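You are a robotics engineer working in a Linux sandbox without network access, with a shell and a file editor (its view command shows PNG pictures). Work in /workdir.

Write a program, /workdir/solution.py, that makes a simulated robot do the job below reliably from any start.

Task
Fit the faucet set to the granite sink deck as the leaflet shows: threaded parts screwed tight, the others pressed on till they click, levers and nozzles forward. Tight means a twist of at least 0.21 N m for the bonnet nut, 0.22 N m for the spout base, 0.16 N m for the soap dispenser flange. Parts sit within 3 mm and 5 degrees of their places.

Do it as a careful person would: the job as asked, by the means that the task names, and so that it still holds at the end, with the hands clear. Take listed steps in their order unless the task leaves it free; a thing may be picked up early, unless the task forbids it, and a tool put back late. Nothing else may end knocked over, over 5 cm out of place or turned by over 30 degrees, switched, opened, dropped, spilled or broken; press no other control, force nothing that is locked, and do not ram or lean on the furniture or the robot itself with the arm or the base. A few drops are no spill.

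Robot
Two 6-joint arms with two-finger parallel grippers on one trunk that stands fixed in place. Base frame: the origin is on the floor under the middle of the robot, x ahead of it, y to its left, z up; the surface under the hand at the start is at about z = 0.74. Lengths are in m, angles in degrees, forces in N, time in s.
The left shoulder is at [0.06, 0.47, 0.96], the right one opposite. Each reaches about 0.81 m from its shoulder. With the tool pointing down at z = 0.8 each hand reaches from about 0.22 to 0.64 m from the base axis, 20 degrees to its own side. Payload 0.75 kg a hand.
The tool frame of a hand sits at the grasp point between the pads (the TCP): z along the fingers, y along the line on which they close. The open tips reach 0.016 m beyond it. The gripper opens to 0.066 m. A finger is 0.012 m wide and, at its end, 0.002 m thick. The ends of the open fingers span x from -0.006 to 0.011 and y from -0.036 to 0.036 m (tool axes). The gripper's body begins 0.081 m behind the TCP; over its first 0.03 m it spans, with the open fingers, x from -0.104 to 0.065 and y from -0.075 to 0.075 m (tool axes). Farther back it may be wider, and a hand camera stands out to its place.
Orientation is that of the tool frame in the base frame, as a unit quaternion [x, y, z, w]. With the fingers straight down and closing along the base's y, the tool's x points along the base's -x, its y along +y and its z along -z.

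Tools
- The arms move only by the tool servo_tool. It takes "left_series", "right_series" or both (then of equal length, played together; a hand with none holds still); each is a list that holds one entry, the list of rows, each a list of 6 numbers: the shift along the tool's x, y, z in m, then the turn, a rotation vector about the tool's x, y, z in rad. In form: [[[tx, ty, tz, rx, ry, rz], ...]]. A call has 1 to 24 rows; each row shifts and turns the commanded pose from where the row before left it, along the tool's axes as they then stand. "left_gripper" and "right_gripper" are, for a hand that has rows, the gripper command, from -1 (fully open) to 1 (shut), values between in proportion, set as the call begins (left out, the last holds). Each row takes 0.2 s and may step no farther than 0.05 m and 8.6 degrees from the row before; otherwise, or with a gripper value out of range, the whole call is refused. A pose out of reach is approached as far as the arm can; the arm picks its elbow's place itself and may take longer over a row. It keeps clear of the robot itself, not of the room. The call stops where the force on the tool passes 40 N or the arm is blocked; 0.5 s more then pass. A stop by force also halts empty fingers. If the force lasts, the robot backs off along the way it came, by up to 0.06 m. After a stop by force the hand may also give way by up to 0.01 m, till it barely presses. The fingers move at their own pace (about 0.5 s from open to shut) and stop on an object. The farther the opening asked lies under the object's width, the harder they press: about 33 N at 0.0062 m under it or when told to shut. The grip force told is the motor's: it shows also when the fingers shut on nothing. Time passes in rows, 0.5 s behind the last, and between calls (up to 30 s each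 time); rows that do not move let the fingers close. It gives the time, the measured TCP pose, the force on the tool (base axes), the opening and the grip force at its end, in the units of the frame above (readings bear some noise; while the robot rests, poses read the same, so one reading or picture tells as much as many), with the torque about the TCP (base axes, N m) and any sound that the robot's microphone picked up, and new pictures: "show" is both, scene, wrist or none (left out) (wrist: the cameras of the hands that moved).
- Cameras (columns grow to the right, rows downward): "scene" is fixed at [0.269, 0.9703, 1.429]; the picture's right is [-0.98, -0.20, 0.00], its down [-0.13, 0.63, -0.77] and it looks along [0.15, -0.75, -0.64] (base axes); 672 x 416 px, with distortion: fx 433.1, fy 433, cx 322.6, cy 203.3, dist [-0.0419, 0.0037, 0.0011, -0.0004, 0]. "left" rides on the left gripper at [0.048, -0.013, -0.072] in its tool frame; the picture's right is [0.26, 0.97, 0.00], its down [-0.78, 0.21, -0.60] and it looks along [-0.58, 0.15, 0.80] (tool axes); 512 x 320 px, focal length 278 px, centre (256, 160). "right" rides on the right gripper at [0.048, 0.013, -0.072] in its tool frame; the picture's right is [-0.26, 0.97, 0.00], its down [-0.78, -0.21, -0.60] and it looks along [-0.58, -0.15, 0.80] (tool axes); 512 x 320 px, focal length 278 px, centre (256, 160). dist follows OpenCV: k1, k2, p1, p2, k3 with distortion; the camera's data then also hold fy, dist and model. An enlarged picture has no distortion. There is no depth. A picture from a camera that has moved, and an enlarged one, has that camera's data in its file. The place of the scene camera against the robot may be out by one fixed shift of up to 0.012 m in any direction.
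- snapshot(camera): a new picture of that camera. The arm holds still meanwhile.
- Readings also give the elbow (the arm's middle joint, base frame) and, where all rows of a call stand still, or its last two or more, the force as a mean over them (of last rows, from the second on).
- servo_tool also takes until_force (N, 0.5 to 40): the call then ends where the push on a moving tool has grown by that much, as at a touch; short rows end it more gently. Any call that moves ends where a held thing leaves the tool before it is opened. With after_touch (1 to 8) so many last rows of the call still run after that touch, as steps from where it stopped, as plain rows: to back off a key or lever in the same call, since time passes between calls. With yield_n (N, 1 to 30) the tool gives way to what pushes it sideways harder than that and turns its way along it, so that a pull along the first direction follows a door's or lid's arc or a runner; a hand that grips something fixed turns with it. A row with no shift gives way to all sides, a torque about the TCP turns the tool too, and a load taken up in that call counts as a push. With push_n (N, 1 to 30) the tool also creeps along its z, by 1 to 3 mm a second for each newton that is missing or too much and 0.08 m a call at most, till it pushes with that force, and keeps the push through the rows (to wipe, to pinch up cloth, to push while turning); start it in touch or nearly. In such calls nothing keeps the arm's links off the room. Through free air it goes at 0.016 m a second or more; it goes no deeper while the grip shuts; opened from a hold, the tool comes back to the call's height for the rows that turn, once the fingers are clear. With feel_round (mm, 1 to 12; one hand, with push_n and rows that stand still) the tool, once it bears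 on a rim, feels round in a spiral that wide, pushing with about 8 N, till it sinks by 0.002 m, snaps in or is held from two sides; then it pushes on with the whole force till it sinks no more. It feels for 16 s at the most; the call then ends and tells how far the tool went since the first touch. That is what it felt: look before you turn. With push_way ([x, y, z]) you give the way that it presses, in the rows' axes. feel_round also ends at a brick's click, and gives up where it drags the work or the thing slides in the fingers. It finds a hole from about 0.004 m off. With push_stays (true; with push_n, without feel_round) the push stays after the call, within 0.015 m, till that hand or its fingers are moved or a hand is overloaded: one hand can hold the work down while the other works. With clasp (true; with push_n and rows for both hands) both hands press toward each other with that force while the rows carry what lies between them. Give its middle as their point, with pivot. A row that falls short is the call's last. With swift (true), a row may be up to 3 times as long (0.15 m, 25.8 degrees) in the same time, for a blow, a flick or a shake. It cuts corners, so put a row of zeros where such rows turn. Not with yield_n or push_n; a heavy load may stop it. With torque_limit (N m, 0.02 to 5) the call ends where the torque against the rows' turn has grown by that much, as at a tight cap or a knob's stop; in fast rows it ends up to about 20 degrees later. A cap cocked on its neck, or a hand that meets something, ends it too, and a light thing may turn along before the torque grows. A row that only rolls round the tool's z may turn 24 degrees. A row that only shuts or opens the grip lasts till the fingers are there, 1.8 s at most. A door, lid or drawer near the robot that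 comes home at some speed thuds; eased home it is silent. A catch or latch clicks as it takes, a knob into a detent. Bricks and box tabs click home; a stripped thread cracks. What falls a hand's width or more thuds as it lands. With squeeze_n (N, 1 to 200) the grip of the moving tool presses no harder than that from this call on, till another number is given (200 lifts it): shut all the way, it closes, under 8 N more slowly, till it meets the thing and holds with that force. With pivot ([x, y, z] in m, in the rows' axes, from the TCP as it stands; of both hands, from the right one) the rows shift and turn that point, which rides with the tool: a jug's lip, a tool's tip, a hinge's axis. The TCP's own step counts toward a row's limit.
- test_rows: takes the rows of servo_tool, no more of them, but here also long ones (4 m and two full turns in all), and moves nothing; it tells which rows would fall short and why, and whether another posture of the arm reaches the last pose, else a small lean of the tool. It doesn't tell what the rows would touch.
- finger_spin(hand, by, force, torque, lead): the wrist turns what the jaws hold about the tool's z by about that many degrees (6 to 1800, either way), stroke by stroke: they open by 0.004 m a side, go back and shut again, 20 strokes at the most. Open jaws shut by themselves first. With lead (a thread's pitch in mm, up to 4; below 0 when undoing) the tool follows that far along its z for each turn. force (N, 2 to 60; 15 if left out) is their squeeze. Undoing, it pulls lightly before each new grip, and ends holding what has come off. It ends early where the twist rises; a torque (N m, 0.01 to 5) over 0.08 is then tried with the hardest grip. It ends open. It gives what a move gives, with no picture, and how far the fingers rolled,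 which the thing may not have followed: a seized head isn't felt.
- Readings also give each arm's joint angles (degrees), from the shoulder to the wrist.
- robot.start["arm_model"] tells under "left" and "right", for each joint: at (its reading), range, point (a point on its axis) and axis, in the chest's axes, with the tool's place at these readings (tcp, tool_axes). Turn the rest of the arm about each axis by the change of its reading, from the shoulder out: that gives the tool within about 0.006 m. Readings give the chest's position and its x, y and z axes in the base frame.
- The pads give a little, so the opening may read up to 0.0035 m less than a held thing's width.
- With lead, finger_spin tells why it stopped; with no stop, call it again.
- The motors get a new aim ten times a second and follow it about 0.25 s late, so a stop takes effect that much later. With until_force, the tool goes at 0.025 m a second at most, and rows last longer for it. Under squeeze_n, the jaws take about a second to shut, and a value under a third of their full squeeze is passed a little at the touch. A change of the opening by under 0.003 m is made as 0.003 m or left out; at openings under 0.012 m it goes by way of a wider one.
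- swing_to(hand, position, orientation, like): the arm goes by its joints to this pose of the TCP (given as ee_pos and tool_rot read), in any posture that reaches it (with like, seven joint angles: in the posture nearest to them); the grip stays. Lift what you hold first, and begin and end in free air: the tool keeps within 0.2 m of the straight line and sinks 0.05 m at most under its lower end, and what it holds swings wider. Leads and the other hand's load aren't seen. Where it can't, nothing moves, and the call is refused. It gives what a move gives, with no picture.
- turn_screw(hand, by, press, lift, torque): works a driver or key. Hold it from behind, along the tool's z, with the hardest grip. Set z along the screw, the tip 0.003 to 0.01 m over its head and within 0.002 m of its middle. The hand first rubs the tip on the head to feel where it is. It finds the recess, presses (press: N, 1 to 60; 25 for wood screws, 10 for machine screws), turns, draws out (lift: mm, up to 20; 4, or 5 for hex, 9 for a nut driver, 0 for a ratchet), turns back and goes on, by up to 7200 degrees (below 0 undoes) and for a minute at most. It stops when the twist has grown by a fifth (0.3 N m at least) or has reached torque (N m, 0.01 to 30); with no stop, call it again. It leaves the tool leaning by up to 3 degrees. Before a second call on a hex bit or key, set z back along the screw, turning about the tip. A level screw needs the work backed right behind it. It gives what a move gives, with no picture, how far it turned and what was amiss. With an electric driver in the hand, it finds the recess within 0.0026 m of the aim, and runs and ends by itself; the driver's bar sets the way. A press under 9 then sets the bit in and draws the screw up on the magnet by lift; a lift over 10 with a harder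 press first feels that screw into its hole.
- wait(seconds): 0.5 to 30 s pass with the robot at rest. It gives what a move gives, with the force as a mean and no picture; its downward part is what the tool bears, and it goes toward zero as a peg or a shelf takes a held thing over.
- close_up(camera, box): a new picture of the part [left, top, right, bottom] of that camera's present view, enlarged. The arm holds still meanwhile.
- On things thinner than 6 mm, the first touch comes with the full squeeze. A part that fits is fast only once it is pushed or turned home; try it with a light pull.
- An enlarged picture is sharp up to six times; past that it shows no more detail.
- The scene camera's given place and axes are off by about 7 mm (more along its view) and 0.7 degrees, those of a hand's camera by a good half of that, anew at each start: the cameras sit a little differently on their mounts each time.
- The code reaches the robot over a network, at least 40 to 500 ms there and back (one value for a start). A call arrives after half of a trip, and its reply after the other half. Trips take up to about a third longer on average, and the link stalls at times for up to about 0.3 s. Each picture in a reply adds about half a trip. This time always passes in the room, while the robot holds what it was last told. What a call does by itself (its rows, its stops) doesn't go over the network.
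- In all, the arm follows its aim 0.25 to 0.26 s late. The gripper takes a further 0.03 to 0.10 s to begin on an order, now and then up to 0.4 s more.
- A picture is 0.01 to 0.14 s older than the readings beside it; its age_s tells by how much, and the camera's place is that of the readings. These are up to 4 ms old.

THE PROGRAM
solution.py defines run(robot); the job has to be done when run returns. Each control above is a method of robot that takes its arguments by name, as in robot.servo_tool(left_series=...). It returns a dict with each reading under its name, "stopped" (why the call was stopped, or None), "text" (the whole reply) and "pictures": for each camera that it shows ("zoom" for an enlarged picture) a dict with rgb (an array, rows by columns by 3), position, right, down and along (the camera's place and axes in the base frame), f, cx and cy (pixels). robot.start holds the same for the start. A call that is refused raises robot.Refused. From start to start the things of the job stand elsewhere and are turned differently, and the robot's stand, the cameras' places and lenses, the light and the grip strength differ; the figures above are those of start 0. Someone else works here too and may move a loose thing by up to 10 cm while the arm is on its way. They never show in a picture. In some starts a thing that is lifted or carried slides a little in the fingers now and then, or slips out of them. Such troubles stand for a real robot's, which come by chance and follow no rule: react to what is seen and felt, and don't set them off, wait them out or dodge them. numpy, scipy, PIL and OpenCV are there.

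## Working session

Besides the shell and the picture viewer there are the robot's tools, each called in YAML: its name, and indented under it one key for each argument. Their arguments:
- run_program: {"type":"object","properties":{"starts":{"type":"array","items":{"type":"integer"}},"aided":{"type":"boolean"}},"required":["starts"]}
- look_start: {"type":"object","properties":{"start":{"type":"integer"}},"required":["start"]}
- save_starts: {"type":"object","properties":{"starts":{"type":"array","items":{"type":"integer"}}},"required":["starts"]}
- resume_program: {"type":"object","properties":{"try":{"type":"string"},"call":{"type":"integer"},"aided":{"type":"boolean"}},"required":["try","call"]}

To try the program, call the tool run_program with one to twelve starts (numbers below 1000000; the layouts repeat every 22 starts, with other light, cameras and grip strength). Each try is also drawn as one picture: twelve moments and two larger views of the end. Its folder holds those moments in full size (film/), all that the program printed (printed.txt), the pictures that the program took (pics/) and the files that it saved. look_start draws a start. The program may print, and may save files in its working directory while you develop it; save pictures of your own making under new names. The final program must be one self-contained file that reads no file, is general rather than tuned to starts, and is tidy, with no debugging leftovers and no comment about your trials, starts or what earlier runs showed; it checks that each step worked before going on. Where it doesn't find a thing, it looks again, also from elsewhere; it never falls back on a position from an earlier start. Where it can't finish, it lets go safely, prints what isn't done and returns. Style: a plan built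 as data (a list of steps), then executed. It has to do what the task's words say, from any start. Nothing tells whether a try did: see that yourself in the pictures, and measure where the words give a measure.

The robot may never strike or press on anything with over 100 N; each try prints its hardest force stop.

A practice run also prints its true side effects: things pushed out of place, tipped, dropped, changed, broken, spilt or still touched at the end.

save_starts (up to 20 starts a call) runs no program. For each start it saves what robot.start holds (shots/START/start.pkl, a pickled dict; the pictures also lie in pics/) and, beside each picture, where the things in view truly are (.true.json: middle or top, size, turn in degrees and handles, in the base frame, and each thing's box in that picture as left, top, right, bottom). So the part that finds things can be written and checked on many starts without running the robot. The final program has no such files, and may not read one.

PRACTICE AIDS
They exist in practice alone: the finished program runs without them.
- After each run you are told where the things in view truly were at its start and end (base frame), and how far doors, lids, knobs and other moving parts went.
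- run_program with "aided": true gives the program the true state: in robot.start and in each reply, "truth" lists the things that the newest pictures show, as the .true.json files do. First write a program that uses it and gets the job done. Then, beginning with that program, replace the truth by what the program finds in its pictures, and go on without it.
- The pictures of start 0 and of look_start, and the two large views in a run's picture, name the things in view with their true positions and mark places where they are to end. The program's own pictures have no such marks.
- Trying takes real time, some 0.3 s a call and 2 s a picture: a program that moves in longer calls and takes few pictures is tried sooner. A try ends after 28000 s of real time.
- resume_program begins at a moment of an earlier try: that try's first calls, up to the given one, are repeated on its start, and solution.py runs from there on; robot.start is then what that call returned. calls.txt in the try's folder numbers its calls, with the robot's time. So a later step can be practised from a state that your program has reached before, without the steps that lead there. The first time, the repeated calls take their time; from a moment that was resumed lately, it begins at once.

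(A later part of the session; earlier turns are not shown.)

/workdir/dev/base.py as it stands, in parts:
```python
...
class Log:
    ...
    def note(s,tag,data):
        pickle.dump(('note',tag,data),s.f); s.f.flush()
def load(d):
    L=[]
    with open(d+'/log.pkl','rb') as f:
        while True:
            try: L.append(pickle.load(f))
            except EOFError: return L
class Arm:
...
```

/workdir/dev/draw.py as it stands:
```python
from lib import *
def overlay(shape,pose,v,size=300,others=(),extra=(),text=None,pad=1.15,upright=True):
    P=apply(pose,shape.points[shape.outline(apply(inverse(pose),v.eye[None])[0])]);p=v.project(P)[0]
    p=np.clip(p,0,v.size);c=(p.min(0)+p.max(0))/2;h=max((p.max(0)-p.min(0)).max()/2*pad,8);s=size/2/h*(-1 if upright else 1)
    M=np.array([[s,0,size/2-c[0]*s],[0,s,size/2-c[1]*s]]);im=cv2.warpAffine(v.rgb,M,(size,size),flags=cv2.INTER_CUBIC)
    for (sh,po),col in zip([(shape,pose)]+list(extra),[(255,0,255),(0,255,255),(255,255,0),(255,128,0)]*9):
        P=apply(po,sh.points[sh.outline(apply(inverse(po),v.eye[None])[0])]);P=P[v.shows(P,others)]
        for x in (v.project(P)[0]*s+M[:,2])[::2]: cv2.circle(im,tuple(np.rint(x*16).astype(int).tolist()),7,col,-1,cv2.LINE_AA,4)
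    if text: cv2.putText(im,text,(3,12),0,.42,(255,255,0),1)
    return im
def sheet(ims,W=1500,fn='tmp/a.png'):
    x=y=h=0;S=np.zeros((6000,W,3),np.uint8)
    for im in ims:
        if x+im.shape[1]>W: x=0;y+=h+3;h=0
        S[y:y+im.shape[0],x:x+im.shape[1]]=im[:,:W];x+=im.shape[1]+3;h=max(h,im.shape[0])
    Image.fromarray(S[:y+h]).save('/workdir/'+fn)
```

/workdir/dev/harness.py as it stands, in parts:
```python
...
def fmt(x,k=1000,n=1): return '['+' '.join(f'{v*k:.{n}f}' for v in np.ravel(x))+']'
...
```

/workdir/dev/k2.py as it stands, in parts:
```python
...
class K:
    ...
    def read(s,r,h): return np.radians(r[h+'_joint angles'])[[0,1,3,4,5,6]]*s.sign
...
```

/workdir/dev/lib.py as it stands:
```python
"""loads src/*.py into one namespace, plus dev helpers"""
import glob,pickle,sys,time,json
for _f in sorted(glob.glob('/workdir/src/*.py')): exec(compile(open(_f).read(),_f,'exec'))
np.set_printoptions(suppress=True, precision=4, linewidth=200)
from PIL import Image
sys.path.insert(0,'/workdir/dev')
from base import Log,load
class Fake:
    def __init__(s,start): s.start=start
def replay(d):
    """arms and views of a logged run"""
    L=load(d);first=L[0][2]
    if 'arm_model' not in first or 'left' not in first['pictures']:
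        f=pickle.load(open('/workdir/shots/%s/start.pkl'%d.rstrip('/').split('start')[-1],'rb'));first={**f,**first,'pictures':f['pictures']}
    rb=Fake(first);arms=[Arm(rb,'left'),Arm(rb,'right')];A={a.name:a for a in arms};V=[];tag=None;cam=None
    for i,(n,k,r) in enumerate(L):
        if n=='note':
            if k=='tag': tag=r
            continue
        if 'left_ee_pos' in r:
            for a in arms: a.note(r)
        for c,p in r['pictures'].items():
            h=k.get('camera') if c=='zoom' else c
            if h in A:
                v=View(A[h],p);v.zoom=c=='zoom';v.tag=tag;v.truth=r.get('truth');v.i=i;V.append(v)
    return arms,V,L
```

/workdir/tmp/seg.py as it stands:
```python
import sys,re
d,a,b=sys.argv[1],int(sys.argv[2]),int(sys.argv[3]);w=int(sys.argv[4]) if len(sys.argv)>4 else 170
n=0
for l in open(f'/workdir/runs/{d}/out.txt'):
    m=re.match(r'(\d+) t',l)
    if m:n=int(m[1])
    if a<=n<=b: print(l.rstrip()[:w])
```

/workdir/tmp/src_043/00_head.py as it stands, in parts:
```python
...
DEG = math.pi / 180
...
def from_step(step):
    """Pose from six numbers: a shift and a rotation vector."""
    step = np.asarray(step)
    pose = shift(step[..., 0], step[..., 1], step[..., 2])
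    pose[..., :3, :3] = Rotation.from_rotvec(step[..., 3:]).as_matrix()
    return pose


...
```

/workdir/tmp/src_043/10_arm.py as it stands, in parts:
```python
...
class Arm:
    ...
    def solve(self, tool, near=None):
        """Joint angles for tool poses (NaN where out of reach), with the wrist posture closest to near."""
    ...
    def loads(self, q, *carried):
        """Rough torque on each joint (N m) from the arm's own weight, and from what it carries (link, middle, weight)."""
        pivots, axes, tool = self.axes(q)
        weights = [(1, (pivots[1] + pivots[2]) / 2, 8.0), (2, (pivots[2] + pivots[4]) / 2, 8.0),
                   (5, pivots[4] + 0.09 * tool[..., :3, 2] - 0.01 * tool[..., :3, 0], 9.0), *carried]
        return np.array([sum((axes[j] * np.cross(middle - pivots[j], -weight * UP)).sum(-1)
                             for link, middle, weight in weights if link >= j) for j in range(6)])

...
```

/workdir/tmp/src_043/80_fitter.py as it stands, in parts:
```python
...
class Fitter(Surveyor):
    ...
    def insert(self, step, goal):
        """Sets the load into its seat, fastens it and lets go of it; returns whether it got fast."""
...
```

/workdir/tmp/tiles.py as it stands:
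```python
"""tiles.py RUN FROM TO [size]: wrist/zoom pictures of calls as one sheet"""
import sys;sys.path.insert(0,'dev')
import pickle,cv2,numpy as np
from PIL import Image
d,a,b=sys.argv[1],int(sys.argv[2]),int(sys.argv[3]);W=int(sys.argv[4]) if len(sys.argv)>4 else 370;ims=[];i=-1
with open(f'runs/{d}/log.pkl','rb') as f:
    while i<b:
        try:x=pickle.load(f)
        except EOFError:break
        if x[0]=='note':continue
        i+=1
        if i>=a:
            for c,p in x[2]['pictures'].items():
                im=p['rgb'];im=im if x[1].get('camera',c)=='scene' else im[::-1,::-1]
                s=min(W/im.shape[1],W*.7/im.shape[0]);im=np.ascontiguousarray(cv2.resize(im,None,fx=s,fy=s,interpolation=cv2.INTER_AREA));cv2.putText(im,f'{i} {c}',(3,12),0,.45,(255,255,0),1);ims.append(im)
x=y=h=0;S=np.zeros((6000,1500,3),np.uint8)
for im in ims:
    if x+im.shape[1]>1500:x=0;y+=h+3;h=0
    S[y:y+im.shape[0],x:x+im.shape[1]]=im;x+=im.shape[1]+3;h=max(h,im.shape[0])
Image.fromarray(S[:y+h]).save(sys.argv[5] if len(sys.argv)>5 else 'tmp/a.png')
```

```bash
cd /workdir && python3 tmp/seg.py 043_start44 1279 1345 165 | grep -v "gap 6[56]\.[0-9]$" | head -75
```

```text
FIND #1279 26 missing [] 52 s
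  MOVED spout [639 552 753] by 55 lean 92
SNAP 19_1279 1279
STEP 19 spout #1279 t3043
   fit spout 3.5 score 0.34 moved [-0.6 0.3 0.2] turned [0.9 1.0 -0.5] -> [750.7 531.3 753.9]
  grab #1282 l cost 8 grip spout 112/12 tilt 26 at [638 552 753]
1283 t3088 l n7  at [637.6 621.6 787.9] err [-1.8 0.4 -0.9] [-0.1 -0.0 -0.0] F[1 0 3] T[-0.04 0.14 -0.12] gap 37.8
1284 t3090 l n5  at [643.8 615.4 771.0] err [-2.0 -0.4 -0.7] [-0.1 -0.2 -0.2] F[-10 -4 3] T[-0.05 0.20 -0.14] gap 37.8
1285 t3092 l n4  at [650.1 612.9 762.9] err [1.0 -0.2 0.2] [-0.2 -0.4 -0.1] F[-11 -4 3] T[-0.05 0.04 -0.03] gap 37.8
1286 t3093 l n4  at [651.7 611.7 758.0] err [0.6 0.4 0.7] [-0.2 -0.3 -0.1] F[-11 -3 3] T[-0.07 0.08 -0.04] gap 37.8
1287 t3094 l n2  at [651.9 611.5 757.8] err [0.8 0.2 0.5] [-0.1 -0.2 0.1] F[-10 -3 4] T[0.16 -0.17 0.01] gap 19.2
1288 t3097 l n9  at [651.8 611.2 804.3] err [0.7 -0.2 -1.0] [-0.1 -0.3 -0.3] F[1 0 -8] T[0.10 -0.32 0.08] gap 19.2
   fit spout 1.2 score 0.65 moved [0.6 -0.3 0.7] turned [0.2 0.5 -0.4] -> [113.3 -1.1 58.8]
   fit spout 3.5 score 0.64 moved [-0.5 -0.1 3.8] turned [-0.0 -2.4 -0.2] -> [110.1 -0.4 66.9]
   fit spout 1 score 0.67 moved [0.3 -0.5 -0.8] turned [-0.8 0.1 -0.3] -> [112.7 -0.4 59.0]
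1289 t3099 l n5  at [647.6 582.9 845.3] err [83.1 431.5 -154.3] [32.3 -103.4 -100.2] F[2 2 -7] T[0.01 -0.09 0.01] gap 19.2
1290 t3104 l n24  at [739.4 366.2 1026.5] err [174.9 214.7 26.9] [-12.6 34.3 79.8] F[12 -0 -6] T[-0.02 -0.06 0.12] gap 19.2
1291 t3110 l n24  at [561.8 149.3 1005.4] err [-2.7 -2.1 5.8] [-0.8 0.1 0.0] F[-12 4 -4] T[0.11 0.16 -0.19] gap 19.2
   fit spout 1.2 score 0.57 moved [-1.5 -0.1 0.5] turned [0.7 0.7 1.0] -> [113.2 -0.0 57.7]
   fit spout 3.5 score 0.47 moved [0.4 -1.4 10.3] turned [-0.1 -6.2 -3.7] -> [104.9 -8.0 78.7]
   fit spout 1 score 0.58 moved [-1.6 -0.2 0.3] turned [0.8 0.2 1.3] -> [113.2 0.4 58.1]
   fit deck+ 2 score 0.00 moved [0.0 0.0 0.0] turned [0.0 0.0 0.0] -> [0.0 0.0 0.0]
1293 t3112 l n3  at [561.5 148.6 1001.0] err [-3.3 -3.2 2.1] [-0.5 0.2 -0.2] F[14 -4 -4] T[0.05 0.21 -0.15] gap 19.2
1295 t3116 l n1  at [561.6 148.7 1002.4] err [-3.2 -3.1 3.5] [-0.6 0.1 -0.1] F[12 -3 -5] T[0.05 0.13 -0.17] gap 19.2
   fit deck+ 2 score 0.00 moved [0.0 0.0 0.0] turned [0.0 0.0 0.0] -> [0.0 0.0 0.0]
   fit deck+ 2 score 0.31 moved [-0.1 0.6 -0.1] turned [0.0 -0.0 -0.1] -> [0.0 1.1 -0.3]
   fit spout 1.5 score 0.35 moved [-0.1 -1.5 -0.8] turned [-5.0 0.9 -1.9] -> [112.0 -1.0 60.0]
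  sighted #1297 [-1.3 -2.5 1.9] turn [0.8 -0.5 5.4] rivals 0 0
1299 t3124 l n5  at [569.2 156.0 1002.7] err [1.1 0.2 6.1] [-0.5 0.1 0.3] F[-15 3 -4] T[0.05 0.00 0.18] gap 19.2
1300 t3125 l n4  at [568.5 156.3 991.2] err [0.4 0.6 2.6] [-0.6 -0.0 -0.1] F[2 -0 -1] T[0.06 0.20 -0.20] gap 19.2
1301 t3127 l n4  at [569.1 156.7 983.6] err [1.0 0.9 1.0] [-0.7 0.1 -0.1] F[-3 1 -1] T[0.02 0.22 -0.20] gap 19.2
1302 t3128 l n3  at [568.9 156.4 971.6] err [0.8 0.6 -8.9] [-0.6 0.8 0.3] F[6 -1 -1] T[-0.03 0.14 -0.22] gap 19.2 push 1
1303 t3130 l n5  at [567.9 156.6 962.5] err [-0.3 0.8 -9.9] [-0.6 0.7 0.3] F[11 -2 -2] T[-0.05 0.03 -0.16] gap 19.2 push 0
  enter #1303 calls 5 [-0.3 0.8]
1304 t3132 l n7  at [566.9 156.0 954.5] err [-1.0 -0.6 -5.0] [-0.9 0.3 0.2] F[6 -2 -0] T[0.14 0.00 -0.21] gap 19.2 push 1
1305 t3133 l n5  at [566.7 155.6 954.4] err [-1.1 -1.0 1.6] [-0.9 0.4 0.1] F[-0 -1 1] T[0.19 0.19 -0.19] gap 19.2 push 0
1306 t3134 l n3  at [566.7 155.4 954.1] err [-1.1 -1.2 2.7] [-1.1 0.4 0.1] F[-8 1 2] T[0.14 0.20 -0.19] gap 19.2 push 1
1307 t3136 l n3  at [567.6 155.0 952.8] err [-0.3 -1.6 1.7] [-1.0 0.3 0.2] F[-11 1 5] T[0.10 0.16 0.14] gap 19.2 push 4
1308 t3137 l n3  at [568.4 155.0 952.2] err [0.5 -1.6 2.4] [-1.0 0.3 0.2] F[-13 1 10] T[-0.07 0.12 0.23] gap 19.2 push 10
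1309 t3138 l n3  at [567.6 155.8 951.2] err [-0.3 -0.8 2.0] [-1.2 -0.1 0.1] F[10 -4 20] T[-0.07 0.14 -0.23] gap 19.2 push 15
1310 t3139 l n3  at [566.1 152.9 946.7] err [-1.7 -3.7 -1.5] [-1.0 -0.3 -0.0] F[7 -7 21] T[-0.34 0.18 0.00] gap 19.2 push 21 heard: snap
1311 t3141 l n3  at [565.3 152.5 947.4] err [-2.5 -4.1 1.7] [-1.1 -0.2 -0.3] F[-2 -1 2] T[0.25 0.05 -0.06] gap 19.2
1312 t3142 l n2  at [567.5 156.2 947.8] err [-0.4 -0.4 2.1] [-1.4 -0.4 0.0] F[-4 0 1] T[-0.01 -0.01 -0.04] gap 38.4
1313 t3144 l n7  at [575.8 187.0 955.1] err [-1.3 -0.4 -4.3] [-0.3 -0.4 0.1] F[-14 2 0] T[-0.07 -0.10 0.22] gap 38.4
   fit deck+ 2 score 0.47 moved [0.1 0.1 0.0] turned [-0.0 -0.0 0.0] -> [0.4 -0.4 -0.1]
   fit spout 0.4 score 0.56 moved [1.4 18.0 -1.8] turned [0.1 0.4 19.2] -> [562.8 145.4 821.7]
  check #1316 h -1.4 turn 18.9 lean 0
   fit spout 3.5 score 0.49 moved [-1.3 -1.8 0.2] turned [-0.9 -0.7 -0.2] -> [562.7 142.4 821.4]
  grab #1318 l cost 6 grip spout 92/12 tilt 61 at [616 150 922]
1319 t3170 l n12  at [576.5 246.5 1072.4] err [21.4 68.2 126.1] [-24.0 87.3 46.5] F[4 1 -4] T[-0.06 0.13 -0.20] gap 38.1
1320 t3175 l n24  at [552.8 176.0 946.4] err [-2.3 -2.3 0.2] [-0.3 -0.3 -0.2] F[1 1 2] T[0.02 0.08 -0.22] gap 38.1
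1321 t3177 l n5  at [556.3 161.3 937.7] err [-2.2 -0.7 0.6] [-0.3 -0.2 0.1] F[-7 3 2] T[-0.03 0.07 -0.21] gap 38.1
1322 t3178 l n4  at [559.8 153.8 932.7] err [-0.4 0.3 0.5] [-0.2 -0.3 0.0] F[-7 3 1] T[-0.02 0.03 -0.22] gap 38.1
1323 t3180 l n4  at [561.1 147.1 929.3] err [-0.1 -1.3 0.0] [-0.1 -0.3 -0.0] F[-8 3 2] T[0.03 0.06 -0.19] gap 38.1
1324 t3181 l n2  at [562.4 146.7 929.1] err [1.1 -1.6 -0.1] [-0.3 -0.3 -0.1] F[-10 4 2] T[0.05 -0.11 0.32] gap 19.2
1325 t3182 l n3  at [562.1 146.6 929.8] err [0.8 -1.7 -2.5] [0.0 0.0 0.1] F[7 -1 -10] T[-0.16 0.15 -0.27] gap 19.2 push -4
1326 t3183 l n3  at [562.0 146.7 929.9] err [0.7 -1.7 -2.4] [0.1 0.0 0.1] F[9 -4 -17] T[-0.13 -0.01 -0.14] gap 19.2 push -8
1327 t3184 l n3  at [561.8 146.6 930.1] err [0.5 -1.7 -2.2] [0.1 0.4 0.3] F[-0 -2 -21] T[-0.02 -0.12 0.18] gap 19.2 push -12
1328 t3186 l n3  at [561.8 146.5 930.3] err [0.5 -1.8 -2.0] [0.1 0.1 0.1] F[6 -3 -22] T[0.16 -0.12 0.07] gap 19.2 push -16
1329 t3187 l n3  at [562.0 146.7 930.9] err [0.7 -1.6 -1.4] [-0.2 0.0 0.2] F[9 -2 -23] T[0.27 -0.06 -0.07] gap 19.2 push -20
1330 t3188 l n3  at [562.0 146.6 931.6] err [0.7 -1.8 -0.7] [-0.6 0.4 0.4] F[2 -0 -25] T[0.32 -0.18 0.11] gap 19.2 push -24
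1331 t3190 l n3  at [562.2 146.3 933.4] err [1.0 -2.1 1.1] [-1.1 0.7 0.5] F[-1 4 -26] T[0.34 -0.09 0.07] gap 19.2 push -28
1332 t3191 l n3  at [563.5 140.9 940.7] err [2.2 -7.4 8.4] [-2.6 0.4 0.5] F[4 -1 -26] T[0.00 0.03 -0.07] gap 16.5 push -32
1333 t3193 l n10  at [557.9 141.5 940.9] err [-3.4 -6.9 -39.4] [1.4 2.5 -0.7] F[16 -14 -25] T[-0.19 -0.43 0.18] gap 16.5
   fit spout 1.2 score 0.42 moved [3.4 0.4 -2.9] turned [-1.0 1.8 -0.6] -> [96.8 0.4 50.7]
   fit spout 3.5 score 0.71 moved [-6.7 -0.0 3.5] turned [-1.2 -12.0 2.5] -> [76.4 4.7 77.9]
   fit spout 1 score 0.32 moved [-6.4 -2.6 9.6] turned [11.8 0.6 7.9] -> [93.6 2.2 53.4]
1334 t3197 l n12  at [567.3 195.1 1008.0] err [-34.7 -75.4 27.0] [-7.7 -1.5 9.5] F[-7 0 -5] T[-0.11 0.01 0.17] gap 16.5 heard: pop
1335 t3202 l n24  at [598.6 266.3 984.1] err [-3.4 -4.3 3.1] [-0.5 -0.1 -0.0] F[-14 1 -4] T[-0.07 0.29 -0.16] gap 16.5
   fit spout 1.2 score 0.58 moved [-2.2 -0.6 0.5] turned [1.5 -2.9 -0.9] -> [70.0 1.2 81.0]
   fit spout 3.5 score 0.66 moved [-0.7 -0.0 -3.0] turned [1.5 -6.5 -2.3] -> [66.0 -0.1 82.0]
   fit spout 1 score 0.55 moved [-1.0 -0.6 5.0] turned [4.7 -0.7 0.3] -> [74.9 -0.6 79.6]
   fit deck+ 2 score 0.07 moved [3.9 1.2 -1.4] turned [0.0 -0.0 0.5] -> [5.4 -3.0 -1.7]
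  TROUBLE #1336 Lost('the deck is not where it was') < fit finish mount insert line_up follow_deck
1338 t3209 l n14  at [565.4 233.6 1022.5] err [4.9 81.1 64.6] [-2.0 1.7 -12.1] F[15 -2 -2] T[-0.08 0.31 -0.16] gap 16.5
```

```bash
cd /workdir && cat src/10_arm.py | sed -n 95,259p
```

```text
        loads = self.loads(read)
        return self.errors[:6] + self.errors[6:12] * loads + self.errors[12:18] * np.tanh(loads / 0.05)

    @property
    def q(self):
        return self.read + self.reading_error(self.read)

    @property
    def pose(self):
        return self.chain(self.q)[-1]

    @property
    def target(self):
        """The pose at which the tool is meant to be."""
        return self.chain(self.goal)[-1]

    @property
    def give(self):
        """How far the tool yields upward for each newton."""
        return (self.levers(self.goal) ** 2 / STIFFNESS).sum()

    # -- motion

    def note(self, reply):
        """Takes over the readings of a reply."""
        self.reply = reply
        tool = shift(*reply[self.name + "_ee_pos"])
        tool[:3, :3] = Rotation.from_quat(reply[self.name + "_tool_rot"]).as_matrix()
        coarse = np.radians(reply[self.name + "_joint angles"])[self.used] * self.signs
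        pivots, axes, rough = self.axes(coarse)
        moves = np.cross(axes, rough[:3, 3] - pivots).T
        self.read = coarse + moves.T @ np.linalg.solve(moves @ moves.T + 0.01 * np.eye(3), tool[:3, 3] - rough[:3, 3])
        self.force = np.array(reply.get(self.name + "_mean force", reply[self.name + "_wrist_force"]))
        self.torque = np.array(reply[self.name + "_torque"])
        self.gap, self.squeeze = reply[self.name + "_finger_gap"], reply[self.name + "_grip_force"]
        sounds = reply.get("heard") or ""
        self.clicks += sounds.count("snap") + sounds.count("click") - sounds.count("pop")
        return reply

    def aim_for(self, q):
        """The pose to command so that the soft joints, moving their present way, get to q."""
        loads = self.loads(q)
        lead = (FRICTION + FRICTION_BY_LOAD * np.abs(loads)) * self.way - SAG * loads
        lead += self.levers(q) * (self.push - self.burden) / STIFFNESS
        return shift(*self.trim) @ self.chain(q - self.reading_error(q - self.errors[:6]) + lead)[-1]

    def call(self, rows, **options):
        """One servo call. If it is cut short, the robot's command goes on from the measured pose."""
        reply = self.note(self.robot.servo_tool(**{self.name + "_series": [rows], self.name + "_gripper": self.grip}, **options))
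        self.cut_short = bool(reply["stopped"]) or "out of reach" in reply["text"]
        if self.cut_short:
            self.goal, self.aim, self.aim_known, self.push = self.q, self.chain(self.read)[-1], False, 0.0
        return reply

    def play(self, path, rest=2, show="none", resumes=3, **options):
        """Moves through joint vectors that lie close together, one row for each.

        A soft load may seem to leave the fingers for a moment; unless they then close further, the move goes on.
        """
        rows, gap = [], self.gap
        for q in path:
            self.way = np.clip(self.way + (q - self.goal) / REVERSAL, -1, 1)
            if self.push:
                self.way[1:3] = np.sign(self.push)
            self.goal, aim = q, self.aim_for(q)
            step = to_step(inverse(self.aim) @ aim)
            count = int(max(np.linalg.norm(step[:3]) / 0.048, np.linalg.norm(step[3:]) / (8.4 * DEG))) + 1
            poses = [from_step(step * k / count) for k in range(count + 1)]
            rows += [to_step(inverse(a) @ b).tolist() for a, b in zip(poses, poses[1:])]
            self.aim = aim
        rows += [STILL] * rest
        for first in range(-(-len(rows) % 24), len(rows), 24):
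            self.call(rows[max(first, 0):first + 24], show=show if first + 24 == len(rows) else "none", **options)
            if self.cut_short:
                break
        if resumes and "left the tool" in (self.reply["stopped"] or "") and abs(self.gap - gap) < 2.5 * MM:
            nearest = np.abs(np.subtract(path, self.goal)).max(1).argmin()
            return self.play(path[nearest:], rest, show, resumes - 1, **options)
        return self.reply

    def journey(self, path, **options):
        """Like play, but swings through the stretches with a straight wrist, which rows can't always pass."""
        straight = np.abs(np.array(path)[:, 4]) < 10 * DEG
        if not straight.any() or straight[-1]:
            return self.play(path, **options)
        first = straight.argmax()
        after = first + straight[first:].argmin()
        self.play(path[:first])
        if self.cut_short:
            return self.reply
        if not self.swing(path[after]):
            return self.play(path[first:], **options)
        return self.journey(path[after:], **options)

    def legs(self, vias):
        """Joint vectors from the present goal through the vias, about a row apart."""
        path = [self.goal]
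        for q in vias:
            tools = self.chain(np.linspace(path[-1], q, 9))[-1]
            steps = np.array([to_step(step) for step in inverse(tools[:-1]) @ tools[1:]])
            rows = max(np.linalg.norm(steps[:, :3], axis=1).max() / 0.04, np.linalg.norm(steps[:, 3:], axis=1).max() / (7.5 * DEG))
            path += list(np.linspace(path[-1], q, int(8 * rows) + 2)[1:])
        return path[1:]

    def through(self, tools):
        """Joint vectors for a series of tool poses."""
        path = [self.goal]
        for tool in tools:
            path.append(self.solve(tool, path[-1]))
        if np.isnan(path).any():
            raise Failed("out of reach")
        return path[1:]

    def glide(self, tool, step=0.012, **options):
        """Moves the tool in a straight line."""
        start = self.target
        change = to_step(inverse(start) @ tool)
        count = int(max(np.linalg.norm(change[:3]), np.linalg.norm(change[3:]) * 0.15) / step) + 1
        return self.play(self.through([start @ from_step(change * (k + 1) / count) for k in range(count)]), **options)

    def learn_trim(self, gain=(0.7, 0.7, 0.7)):
        """Corrects the following commands by what the arm now falls short of its goal."""
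        self.trim = self.trim + np.multiply(gain, (self.target - self.pose)[:3, 3])

    def approach(self, tool, way):
        """Comes up to a pose along a way, with stops at which the aim is corrected; returns False if something holds the tool back."""
        for distance in (0.016, 0.006, 0):
            self.glide(shift(*-distance * way) @ tool, step=0.008 if distance else 0.004)
            if self.cut_short or (self.target - self.pose)[:3, 3] @ way > 5 * MM + distance / 8:
                return False
            if distance:
                self.learn_trim()
        return True

    def ease(self):
        """Takes a downward push off."""
        self.push = 0
        self.glide(shift(z=(self.pose - self.target)[2, 3] - MM) @ self.target)

    def swing(self, q):
        """Goes to q by the joints, which also makes the commanded pose known again; returns False if that is refused."""
        self.trim, self.push = np.zeros(3), 0.0
        aim = self.aim_for(q)
        like = np.zeros(7)
        like[self.used] = np.degrees(q * self.signs)
        try:
            self.note(self.robot.swing_to(hand=self.name, position=aim[:3, 3].tolist(), like=like.tolist(),
                                          orientation=Rotation.from_matrix(aim[:3, :3]).as_quat().tolist()))
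        except self.robot.Refused:
            return False
        self.goal, self.aim, self.aim_known = q, aim, True
        return True

    def set_gap(self, gap):
        self.grip = float(np.clip(1 - 2 * gap / GRIP_OPEN, -1, 1))

    def fingers(self, gap, **options):
        self.set_gap(gap)
        return self.call([STILL] * 2, **options)

    def view(self):
        """The picture that came with the last move, or a new one."""
        if self.name not in self.reply["pictures"]:
            self.call([STILL], show="wrist")
        return View(self, self.reply["pictures"][self.name])
```

```bash
cd /workdir && cat tmp/h2.py | head -30; sed -n 1,60p dev/full.py | cut -c1-200; python3 - <<'E'
import pickle,numpy as np,sys
sys.path.insert(0,'dev')
L=pickle.load(open('runs/043_start44/log.pkl','rb'))
print(type(L),len(L))
e=L[1201]
print(type(e), [type(x) for x in e] if isinstance(e,(tuple,list)) else e.keys())
E
```

```text
import re,glob,numpy as np
for part in ('cold lever','hot lever','pump head','sprayer','spout'):
  print('==',part)
  for d in sorted(glob.glob('runs/042_start*')+glob.glob('runs/041_start*')):
    L=open(d+'/out.txt').read().split('\n');i=0;out=[];on=False
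    while i<len(L):
        l=L[i]
        if l.startswith('STEP'):
            on=' '.join(l.split()[2:-2])==part and not any('check' in o for o in out)
        if on and l.startswith('  grab'): out=[]
        m=re.match(r'   fit (.*) 1\.2 score',l)
        if on and m:
            F=[]
            while re.match(r'   fit .* (1\.2|3\.5|1) score',L[i]):
                q=re.match(r'   fit (.*) (\S+) score (\S+) moved \[(.*?)\] turned \[(.*?)\]',L[i]);F.append((float(q[3])+(.06 if not F else 0),np.array(q[4].split(),float),np.array(q[5].split(),float)));i+=1
            k=int(np.argmax([f[0] for f in F]))
            out.append(f"{F[0][0]-.06:.2f}"+(f">{'nwa'[k]}{F[k][0]:.2f}/{np.linalg.norm(F[k][1]):.0f}mm/{np.linalg.norm(F[k][2]):.0f}d" if k else ''))
            continue
        if on and l.startswith('  face'): out.append('face'+l.split()[-1])
        if on and l.startswith('  enter'): out.append('e'+l.split()[3])
        if on and l.startswith('  check'): out.append('check '+l.split()[5]);on=False
        i+=1
    if out: print(d[5:8],d[14:],' '.join(out)[:170])
"""whole job with logging"""
from harness import *
import traceback,resource
def note(*a):
    say(*a);print(*a,file=H.steps,flush=True)
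def now(): return f'#{H.base+H.robot.n}'
class J(Job):
    def find_all(s,views,steps,points=None):
        t=time.process_time();H.quiet=True;r=super().find_all(views,steps,points);H.quiet=False
        note('FIND',now(),len(views),'missing',r,round(time.process_time()-t),'s');s.V=views
        if points is not None: pickle.dump(([a.errors for a in s.arms],points,s.arm.reply.get('truth')),open('cal.pkl','wb'))
        return r
    stored=False
    def survey(s,steps):
        if s.stored: s.stored=False;return
        old=[(t.kind,t.middle) for t in s.scene.things];super().survey(steps)
        if not old: save_scene(s)
        for th in s.scene.things:
            d=[np.linalg.norm(m-th.middle) for k,m in old if k==th.kind]
            if old and (not d or min(d)>.004):
                note('  MOVED',th.kind,fmt(th.middle,n=0),'by',round(min(d or [9])*1e3),'lean',round(angle_between(th.pose[:3,2],UP)/DEG))
                o=s.scene.around(th.middle,th);b=best_views(s.V,apply(th.pose,th.shape.points),o,1)
                if b: tile(overlay(th.shape,th.pose,b[0],size=160,others=o,text=f'{now()} found {th.kind}'))
    def fit(s,step):
        i=PLAN.index(step);snap(s,f'{i}_{H.base+H.robot.n}');note(f'STEP {i} {step.part} {now()} t{s.arm.reply["time_s"]:.0f}')
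        if s.arm.reply["time_s"]>getattr(H,'cap',1e9): raise TimeoutError
        try: super().fit(step)
        except Exception as e:
            note('  TROUBLE',now(),repr(e),'<',' '.join(f.name for f in traceback.extract_tb(e.__traceback__)[1:]))
            try: scene_zoom(s.arm.pose[:3,3],.12,'trouble');wide(s.arm.view(),'trouble')
            except Exception as e2: say('nopic',e2)
            raise
    def free_hand(s):
        try: super().free_hand()
        except Exception as e: note('  FREE TROUBLE',now(),repr(e),'<',' '.join(f.name for f in traceback.extract_tb(e.__traceback__)[1:]));raise
    def grab(s,thing,move):
        T=thing.pose@move.grasp
        note(f'  grab {now()} {move.arm.name[0]} cost {move.cost:.0f} grip {thing.kind} {move.grip.low}/{move.grip.depth} tilt {math.degrees(math.acos(-T[2,2])):.0f} at {fmt(thing.middle,n=0)}'+('' if
        super().grab(thing,move)
    def enter(s,step,seat):
        n=H.robot.n;r=super().enter(step,seat);note(f'  enter {now()} calls {H.robot.n-n}','MISS' if r is None else fmt((r-seat)[:2,3]));return r
    def let_go(s):
        if s.load.kind=='gasket':
            P=s.arm.pose@s.hold;note(f'  drop {now()} lean {angle_between(P[:3,2],UP)/DEG:.1f} at',fmt((P-s.home(PLAN[0]))[:3,3]),'gap',s.arm.gap)
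        super().let_go()
    def measure_hold(s):
        super().measure_hold()
        if s.load.kind=='gasket':
            P=s.arm.pose@s.hold;say(f'   ring lean {angle_between(P[:3,2],UP)/DEG:.1f} at',fmt((P-s.home(PLAN[0]))[:3,3]),'hold',fmt(s.hold[:3,3]),'gap',s.arm.gap,s.arm.reply[s.arm.name+'_grip_force']
    def sight_load(s,p):
        h=s.arm.pose@s.hold;n=len(s.rival_holds);super().sight_load(p);g=s.arm.pose@s.hold
        note('  sighted',now(),fmt((g-h)[:3,3]),'turn',fmt(to_step(g@inverse(h))[3:],1/DEG),'rivals',n,len(s.rival_holds))
    def would_stay(s,step,goal):
        r=super().would_stay(step,goal);P=s.arm.pose@s.hold;note('  STAY',now(),r,fmt((P-goal)[:3,3]),f'lean {angle_between(P[:3,2],UP)/DEG:.1f}');return r
    def attainable(s,goal,*a):
        r=super().attainable(goal,*a)
        if r is not goal: note('  RESPIN',now(),fmt(to_step(inverse(goal)@r)[3:],1/DEG,0))
        return r
    def lower(s,goal,depth):
        r=super().lower(goal,depth);note(f'  lower {now()} lean {fmt(r/DEG,1)} at',fmt((s.arm.pose@s.hold-s.home(PLAN[0]))[:3,3]),'aim',fmt((goal-s.home(PLAN[0]))[:2,3]),'gap',s.arm.gap)
<class 'tuple'> 3Traceback (most recent call last):
  File "<stdin>", line 5, in <module>
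IndexError: tuple index out of range
```

```bash
cd /workdir && python3 - <<'E'
import re,glob,collections
G=collections.defaultdict(list)
for d in sorted(glob.glob('runs/04[123]_start*')):
    T=open(d+'/out.txt').read()
    for m in re.finditer(r'  grab #\d+ \w cost \d+ grip ([a-z ]+?) (\S+) tilt.*?\n(.*?)(?=   fit)',T,re.S):
        g=[float(x) for x in re.findall(r'gap (\S+)',m[3])]
        if g: G[(m[1].split()[-1] if 'lever' in m[1] else m[1],m[2])].append(g[-1])
for k,v in sorted(G.items()):
    if k[0] in('lever','pump head','sprayer','spout'): print(k,sorted(v))
E
```

```text
Traceback (most recent call last):
  File "<stdin>", line 6, in <module>
ValueError: could not convert string to float: 'body'
```

```bash
cd /workdir && sed -n '/class Log/,/^def cam/p' dev/base.py | head -50; grep -n "def snap" -A14 dev/harness.py | cut -c1-220; python3 - <<'E'
import re,glob,collections
G=collections.defaultdict(list)
for d in sorted(glob.glob('runs/04[123]_start*')):
    T=open(d+'/out.txt').read()
    for m in re.finditer(r'  grab #\d+ \w cost \d+ grip ([a-z ]+?) (\S+) tilt.*?\n(.*?)(?=   fit)',T,re.S):
        g=[float(x) for x in re.findall(r'\] gap ([\d.]+)',m[3])]
        if g: G[(m[1].split()[-1] if 'lever' in m[1] else m[1],m[2])].append(g[-1])
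for k,v in sorted(G.items()):
    if k[0] in('lever','pump head','sprayer','spout'): print(k,sorted(collections.Counter(v).items()))
E
```

```text
class Log:
    """wraps robot and logs all replies"""
    def __init__(s,robot):
        s.r=robot; s.start=robot.start; s.Refused=robot.Refused; s.f=open('log.pkl','wb'); s.n=0
        pickle.dump(('start',{},robot.start),s.f); s.f.flush()
    def __getattr__(s,name):
        def call(**k):
            r=getattr(s.r,name)(**k); s.n+=1
            pickle.dump((name,k,r),s.f); s.f.flush()
            return r
        return call
    def note(s,tag,data):
        pickle.dump(('note',tag,data),s.f); s.f.flush()
def load(d):
    L=[]
    with open(d+'/log.pkl','rb') as f:
        while True:
            try: L.append(pickle.load(f))
            except EOFError: return L
class Arm:
    def __init__(s,robot,h):
        s.robot=robot;s.h=h;s.take(robot.start);s.cp=s.p.copy();s.cR=s.R.copy()
    def take(s,r):
        h=s.h; s.last=r
        s.p=np.array(r[h+'_ee_pos']);s.R=Rot.from_quat(r[h+'_tool_rot']).as_matrix();s.q=np.array(r[h+'_joint angles']);s.F=np.array(r[h+'_wrist_force']);s.gap=r[h+'_finger_gap']
        return r
    def swing(s,p,R,**k):
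        r=s.take(s.robot.swing_to(hand=s.h,position=[float(x) for x in p],orientation=[float(x) for x in Rot.from_matrix(R).as_quat()],**k)); s.cp=np.array(p,float);s.cR=R.copy(); return r
    def go(s,p,R=None,step=0.04,rest=1,**k):
        p=np.array(p,float); R=s.cR if R is None else R
        w=Rot.from_matrix(s.cR.T@R).as_rotvec()
        n=int(max(1,math.ceil(np.linalg.norm(p-s.cp)/step),math.ceil(np.degrees(np.linalg.norm(w))/8)))
        rows=[];Rc=s.cR.copy();d=(p-s.cp)/n
        for i in range(n):
            rows.append([*map(float,Rc.T@d),*map(float,w/n)]);Rc=Rc@Rot.from_rotvec(w/n).as_matrix()
        rows+=[[0.]*6]*rest
        for i in range(0,len(rows),24):
            r=s.take(s.robot.servo_tool(**{s.h+'_series':[rows[i:i+24]]},**k))
            if r['stopped']: print('STOP',r['stopped'])
        s.cp=p;s.cR=R.copy(); return r
58:def snap(w,tag):
59-    th=w.scene.things
60-    S=dict(call=H.base+H.robot.n,things=[(t.kind,t.pose,t.loose) for t in th],arm=w.arm and w.arm.name,load=w.load and th.index(w.load),hold=w.hold,grip=w.grip and w.grip.__dict__,
61-           scene={k:v for k,v in w.scene.__dict__.items() if k not in('shapes','hand','things','unseen')},deck=(getattr(w,'deck_place',None),getattr(w,'returns_left',6)),arms=[{k:getattr(a,k) for k in('errors','goal',
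62-    pickle.dump(S,open(f'snap_{tag}.pkl','wb'));say('SNAP',tag,S['call'])
63-H.base=0
64-def restore(robot,cls,fn,plan=PLAN):
65-    S=pickle.load(open('/workdir/runs/'+fn,'rb'));w=cls(robot,plan);names(w);w.scene.__dict__.update(S['scene']);H.base=S['call']
66-    for k,p,l in S['things']: w.scene.add(k,p,l)
67-    if not w.scene.of_kind('rails'): w.scene.add('rails',w.scene.of_kind('tray')[0].pose,True)
68-    w.deck_place,w.returns_left=S.get('deck',(None,6))
69-    for a,d in zip(w.arms,S['arms']):
70-        a.__dict__.update(d);a.sample=Arm(Fake(H.first),a.name).sample;a.sample.arm=a
71-        if a.name==S['arm']: w.arm=a
72-    if S['load'] is not None: w.load=w.scene.things[S['load']];w.hold=S['hold'];w.grip=Grip(**{k:v for k,v in S['grip'].items() if k!='place'})
('lever', '14/9.0') [(24.5, 1), (27.0, 2), (27.1, 4), (27.2, 13), (27.3, 10), (27.4, 3), (28.2, 1), (28.3, 1), (28.7, 7), (28.8, 2), (28.9, 4), (29.0, 17), (29.1, 58), (29.2, 17), (29.3, 1), (66.1, 2)]
('lever', '20/9.0') [(25.9, 1), (26.0, 1), (26.3, 1), (26.4, 1), (26.9, 3), (27.0, 2), (27.2, 1), (27.3, 1), (29.1, 1)]
('pump head', '18/9.0') [(5.8, 1)]
('pump head', '3/9.0') [(21.5, 1), (21.6, 2), (22.0, 3), (22.1, 19), (22.2, 4), (22.3, 15), (22.4, 10), (22.5, 8), (22.6, 2), (22.7, 2), (22.8, 3), (22.9, 2), (23.0, 5), (23.1, 1), (66.1, 1)]
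('spout', '112/12') [(19.2, 1), (66.0, 2)]
('spout', '52/12') [(19.2, 1)]
('spout', '72/12') [(19.1, 1), (19.2, 11), (19.3, 2), (19.4, 7), (19.5, 2), (65.9, 3)]
('spout', '92/12') [(16.5, 1), (19.2, 2), (66.0, 1)]
('sprayer', '10/9.0') [(18.9, 1), (65.6, 2)]
('sprayer', '34/9.0') [(24.8, 3), (24.9, 2), (25.0, 4), (25.1, 6), (25.2, 15), (25.3, 4), (25.4, 3), (25.5, 13), (25.7, 5), (25.8, 1), (25.9, 1), (65.5, 2), (65.9, 1), (66.0, 5)]
('sprayer', '60/9.0') [(25.8, 2)]
('sprayer', '88/9.0') [(27.3, 2), (27.4, 4), (27.5, 13), (27.6, 4), (27.8, 1), (65.9, 1), (66.0, 1)]
```

```bash
cd /workdir && cat > tmp/b44.py <<'E'
import sys;sys.path.insert(0,'/workdir/dev')
from harness import *
import base
L=[e for e in base.load('runs/043_start44') if e[0]!='note']
for i in range(1199,1208):
    n,k,r=L[i];print(i,n,r['left_ee_pos'],r['left_joint angles'],r['left_wrist_force'],(r['text'].split('\n')[0])[:330])
    if i in(1201,1205): print(np.round(np.array(k['left_series'][0])*[1e3,1e3,1e3,57,57,57],1)[:8])
pickle.dump(L[1196:1212],open('tmp/b44.pkl','wb'))
E
OMP_NUM_THREADS=1 python3 tmp/b44.py; python3 tmp/tiles.py 043_start44 1197 1207 420 tmp/t44.png; sed -n 72,80p dev/harness.py | cut -c1-200; sed -n 1,94p src/10_arm.py
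```

```text
1199 servo_tool [0.607, 0.24, 0.9664] [9.9, 54.4, 0.0, 29.9, 41.5, 93.9, -89.3] [-12.3, 2.3, -4.2] time_s: 2772.7
    if S['load'] is not None: w.load=w.scene.things[S['load']];w.hold=S['hold'];w.grip=Grip(**{k:v for k,v in S['grip'].items() if k!='place'})
    return w
def side_look(w,P,size=.04,dist=.16,tilts=(62,55,48),text='',yaws=(0,-15,15,-30,30,-45,45,-60,60),px=400):
    a=w.arm;P=np.array(P);rel=w.scene.relief(w.load)
    for tilt in tilts:
      for yaw in yaws:
        for dd in(dist,dist*1.3,dist*1.7):
          R=hand_down(yaw*DEG,tilt*DEG);d=R[:3,:3]@unit(np.array([-.25,.1*a.side,.95]))
          T=shift(*(P-d*dd-R[:3,:3]@[.048,-.013*a.side,-.072]))@R;q=a.solve(T)
# ---------------------------------------------------------------- arms

GRIP_OPEN = 0.066
STILL = [0.0] * 6
# How far a joint stays behind its command: by friction, by friction for each N m of load, and by sagging under it.
FRICTION = np.array([0.13, 0.43, 0.33, 0.1, 0.17, 0.17]) * DEG
FRICTION_BY_LOAD = np.array([0, 0.085, 0, 0, 0, 0]) * DEG
SAG = np.array([0, 0.18, 0.09, 0.5, 0.5, 0]) * DEG
REVERSAL = np.array([0.3, 0.08, 0.3, 0.3, 0.3, 0.3]) * DEG
STIFFNESS = np.array([155, 250, 330, 50, 100, 20])


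class Arm:
    """One arm. Joint vectors are true angles: the readings plus the calibrated offsets and sag."""

    def __init__(self, robot, name):
        self.robot, self.name = robot, name
        self.side = 1 if name == "left" else -1
        model = robot.start["arm_model"][name]
        self.used = [i for i, (low, high) in enumerate(model["range"]) if high > low]
        self.signs = np.array([-self.side, 1, 1, -self.side, 1, -self.side])
        self.limits = np.radians(model["range"])[self.used] + np.outer([5, 1.5, 5, 5, 5, 5], [1, -1]) * DEG
        shoulder, elbow, wrist = np.array(model["point"])[self.used][[1, 2, 4]]
        self.shoulder = shoulder + robot.start["chest position"]
        self.upper = np.linalg.norm(elbow - shoulder)
        self.fore = np.linalg.norm(wrist - elbow)
        self.hand = np.linalg.norm(model["tcp"] - wrist)
        self.crank = angle_between(elbow - shoulder, UP) - model["at"][self.used[1]] * DEG
        self.errors, self.clicks = np.zeros(len(ERROR_SPREAD)), 0
        self.note(robot.start)
        self.goal, self.way, self.trim, self.push, self.burden = self.q, np.zeros(6), np.zeros(3), 0.0, 0.0
        self.aim, self.aim_known, self.cut_short = self.aim_for(self.goal), False, False
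        self.grip = -1.0
        self.sample = View(self, robot.start["pictures"][name])

    # -- kinematics

    def chain(self, q):
        """Frames of the six joints and of the tool; q may be an array of joint vectors."""
        q = np.moveaxis(np.asarray(q), -1, 0)
        base = shift(*self.shoulder) @ turn(2, q[0])
        upper = base @ turn(1, q[1])
        elbow = upper @ shift(self.upper * math.sin(self.crank), 0, self.upper * math.cos(self.crank)) @ turn(1, q[2])
        fore = elbow @ shift(z=self.fore) @ turn(2, q[3])
        wrist = fore @ turn(1, q[4])
        roll = wrist @ turn(2, q[5])
        return base, upper, elbow, fore, wrist, roll, roll @ shift(z=self.hand)

    def solve(self, tool, near=None):
        """Joint angles for tool poses (NaN where out of reach), with the wrist posture closest to near."""
        wrist = tool[..., :3, 3] - self.hand * tool[..., :3, 2] - self.shoulder
        cosine = ((wrist ** 2).sum(-1) - self.upper ** 2 - self.fore ** 2) / (2 * self.upper * self.fore)
        bend = np.arccos(np.where(np.abs(cosine) <= 1, cosine, np.nan))
        bearing = np.arctan2(wrist[..., 1], wrist[..., 0])
        lean = (np.arctan2(np.hypot(wrist[..., 0], wrist[..., 1]), wrist[..., 2])
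                - np.arctan2(self.fore * np.sin(bend), self.upper + self.fore * np.cos(bend)))
        rest = turn(1, -lean - bend) @ turn(2, -bearing) @ tool
        q = np.stack([bearing, lean - self.crank, bend + self.crank, np.arctan2(rest[..., 1, 2], rest[..., 0, 2]),
                      np.arccos(np.clip(rest[..., 2, 2], -1, 1)), np.arctan2(rest[..., 2, 1], -rest[..., 2, 0])], -1)
        flipped = wrap(q * [1, 1, 1, 1, -1, 1] + [0, 0, 0, math.pi, 0, math.pi])
        if near is None:
            flip = np.abs(q[..., 3]) > 115 * DEG
        else:
            flip = np.abs(wrap(flipped - near)[..., 3]) < np.abs(wrap(q - near)[..., 3])
        return np.where(flip[..., None], flipped, q)

    def reaches(self, q):
        """Within the joint limits, and with the elbow neither stretched nor folded."""
        inside = ((q > self.limits[:, 0]) & (q < self.limits[:, 1])).all(-1)
        return inside & (q[..., 2] > self.crank + 16 * DEG) & (q[..., 2] < 155 * DEG)

    def comfortable(self, q):
        """Within reach, and away from the straight wrist."""
        return self.reaches(q) & (np.abs(q[..., 4]) > 14 * DEG)

    def axes(self, q):
        frames = self.chain(q)
        return (np.array([frame[..., :3, 3] for frame in frames[:6]]),
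                np.array([frame[..., :3, k] for frame, k in zip(frames, (2, 1, 1, 2, 1, 2))]), frames[-1])

    def levers(self, q):
        """How far the tool sinks for a unit turn of each joint."""
        pivots, axes, tool = self.axes(q)
        return -np.cross(axes, tool[:3, 3] - pivots)[:, 2]

    def loads(self, q, *carried):
        """Rough torque on each joint (N m) from the arm's own weight, and from what it carries (link, middle, weight)."""
        pivots, axes, tool = self.axes(q)
        weights = [(1, (pivots[1] + pivots[2]) / 2, 8.0), (2, (pivots[2] + pivots[4]) / 2, 8.0),
                   (5, pivots[4] + 0.09 * tool[..., :3, 2] - 0.01 * tool[..., :3, 0], 9.0), *carried]
        return np.array([sum((axes[j] * np.cross(middle - pivots[j], -weight * UP)).sum(-1)
                             for link, middle, weight in weights if link >= j) for j in range(6)])

    def reading_error(self, read):Traceback (most recent call last):
  File "/workdir/tmp/b44.py", line 6, in <module>
    n,k,r=L[i];print(i,n,r['left_ee_pos'],r['left_joint angles'],r['left_wrist_force'],(r['text'].split('\n')[0])[:330])
                         ~^^^^^^^^^^^^^^^
KeyError: 'left_ee_pos'
```

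View /workdir/tmp/t44.png

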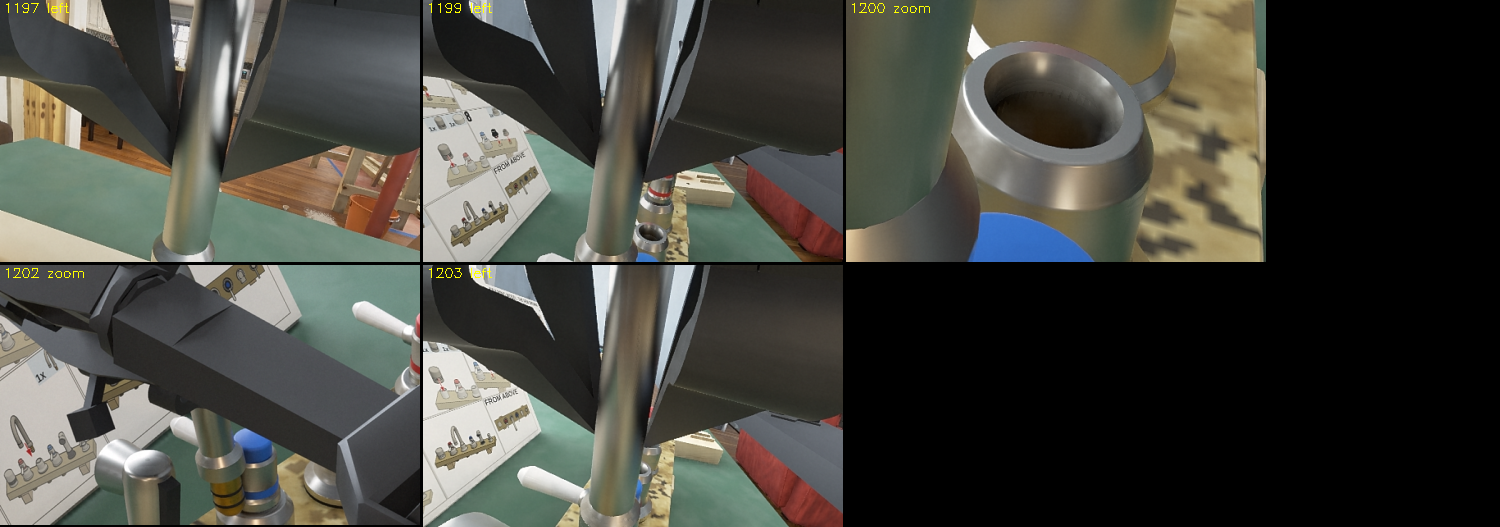

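```bash
cd /workdir && cat > tmp/b44.py <<'E'
import sys;sys.path.insert(0,'/workdir/dev')
from harness import *
import base,re
L=[e for e in base.load('runs/043_start44') if e[0]!='note']
a=Arm(Fake(L[0][2]),'left')
for i in list(range(1196,1212))+list(range(1288,1303)):
    n,k,r=L[i]
    if 'left_ee_pos' not in r or 'left_series' not in k: continue
    a.note(r);P=a.pose
    print(i,fmt(P[:3,3],n=0),r['left_joint angles'][:4],r['left_wrist_force'],'load %.1f %.1f'%(a.loads(a.q)[1],a.loads(a.q,(5,P[:3,3]+[.037,0,0],5.))[1]),(r['stopped'] or '')[:150], [l[:200] for l in r['text'].split('\n') if 'back' in l or 'give' in l or 'gave' in l][:1])
    if i in(1201,1205):
        T=prev.copy()
        for row in k['left_series'][0][:10]:
            T=T@from_step(np.array(row));print('    ',fmt(T[:3,3],n=0),np.round(a.solve(T)/DEG))
    prev=P
E
OMP_NUM_THREADS=1 python3 tmp/b44.py
```

```text
1196 [639 526 836] [7.0, 59.4, 0.0, 44.1] [-14.2, 1.2, 2.3] load 9.8 12.8  []
1197 [642 526 886] [7.0, 57.2, 0.0, 39.0] [1.8, -1.2, -7.7] load 9.8 12.8  []
1198 [745 355 990] [8.1, 46.4, 0.0, 41.4] [20.4, -2.9, -0.7] load 9.9 13.6  []
1199 [607 240 966] [9.9, 54.4, 0.0, 29.9] [-12.3, 2.3, -4.2] load 9.7 12.8  []
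1201 [596 248 941] [9.4, 54.0, 0.0, 35.5] [-16.1, 4.0, -4.6] load 9.7 12.7 stopped in row 4 (left hand): the force on the tool passed its limit at 40 N (the readings are from after the stop); the commanded pose is now the mea []
     [599 244 989] [-10.  50.  34. -41.  93.  90.]
     [591 247 1012] [-10.  46.  37. -41.  94.  90.]
     [576 254 1035] [ -9.  41.  41. -42.  95.  90.]
     [576 254 1035] [ -9.  41.  41. -42.  95.  90.]
     [581 223 1004] [-12.  45.  40. -42.  92.  88.]
     [580 194 992] [-15.  47.  39. -42.  89.  87.]
     [577 166 980] [-18.  49.  38. -42.  86.  85.]
     [572 137 967] [-21.  51.  38. -42.  84.  84.]
     [572 137 967] [-21.  51.  38. -42.  84.  84.]
     [572 137 967] [-21.  51.  38. -42.  84.  84.]
1203 [596 247 941] [9.5, 54.2, 0.0, 35.1] [-16.1, 3.2, -3.3] load 9.7 12.7  []
1205 [573 256 939] [8.9, 49.7, 0.0, 44.5] [-11.7, 1.6, -4.1] load 9.4 12.3 stopped in row 2 (left hand): the force on the tool passed its limit at 40 N (the readings are from after the stop); the commanded pose is now the mea []
     [581 254 986] [ -9.  46.  42. -41.  94.  90.]
     [566 260 1010] [ -9.  41.  46. -41.  95.  90.]
1207 [552 266 929] [8.1, 47.9, 0.0, 50.8] [-7.3, 1.5, -4.6] load 9.2 12.0 stopped in row 3 (left hand): the force on the tool passed its limit at 40 N (the readings are from after the stop); the commanded pose is now the mea []
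1209 [498 287 1068] [6.5, 30.5, 0.0, 55.4] [1.4, -0.8, -7.1] load 8.0 10.4  []
1210 [703 404 1012] [6.6, 38.6, 0.0, 47.9] [-10.6, 1.8, -5.2] load 9.3 12.7  []
1211 [639 527 869] [7.2, 56.7, 0.0, 43.7] [-15.5, 2.4, -2.9] load 9.7 12.8  []
1288 [658 610 804] [-20.4, 54.9, 0.0, 55.0] [0.7, 0.7, -8.1] load 9.7 12.9  []
1289 [654 582 845] [-17.1, 47.3, 0.0, 61.2] [1.5, 1.5, -6.6] load 9.4 12.6  []
1290 [744 366 1027] [0.1, 39.6, 0.0, 58.7] [12.1, -0.1, -5.5] load 9.5 13.1  []
1291 [567 145 1005] [15.0, 47.4, 0.0, 49.4] [-12.5, 5.0, -4.3] load 9.4 12.5  []
1293 [566 145 1001] [15.0, 47.1, 0.0, 51.0] [13.0, -3.0, -5.0] load 9.4 12.4  []
1295 [566 145 1002] [15.0, 46.9, 0.0, 51.1] [11.3, -2.3, -5.0] load 9.4 12.4  []
1299 [574 151 1003] [14.0, 54.4, 0.0, 37.2] [-15.8, 2.7, -5.1] load 9.7 12.8  []
1300 [573 152 991] [13.9, 54.8, 0.0, 38.9] [0.3, 0.2, 0.2] load 9.7 12.8  []
1301 [574 152 983] [13.9, 55.2, 0.0, 39.5] [-3.0, 1.1, -0.4] load 9.8 12.8  []
1302 [573 152 971] [13.9, 55.5, 0.0, 41.4] [7.3, -0.7, -2.0] load 9.8 12.8  []
```

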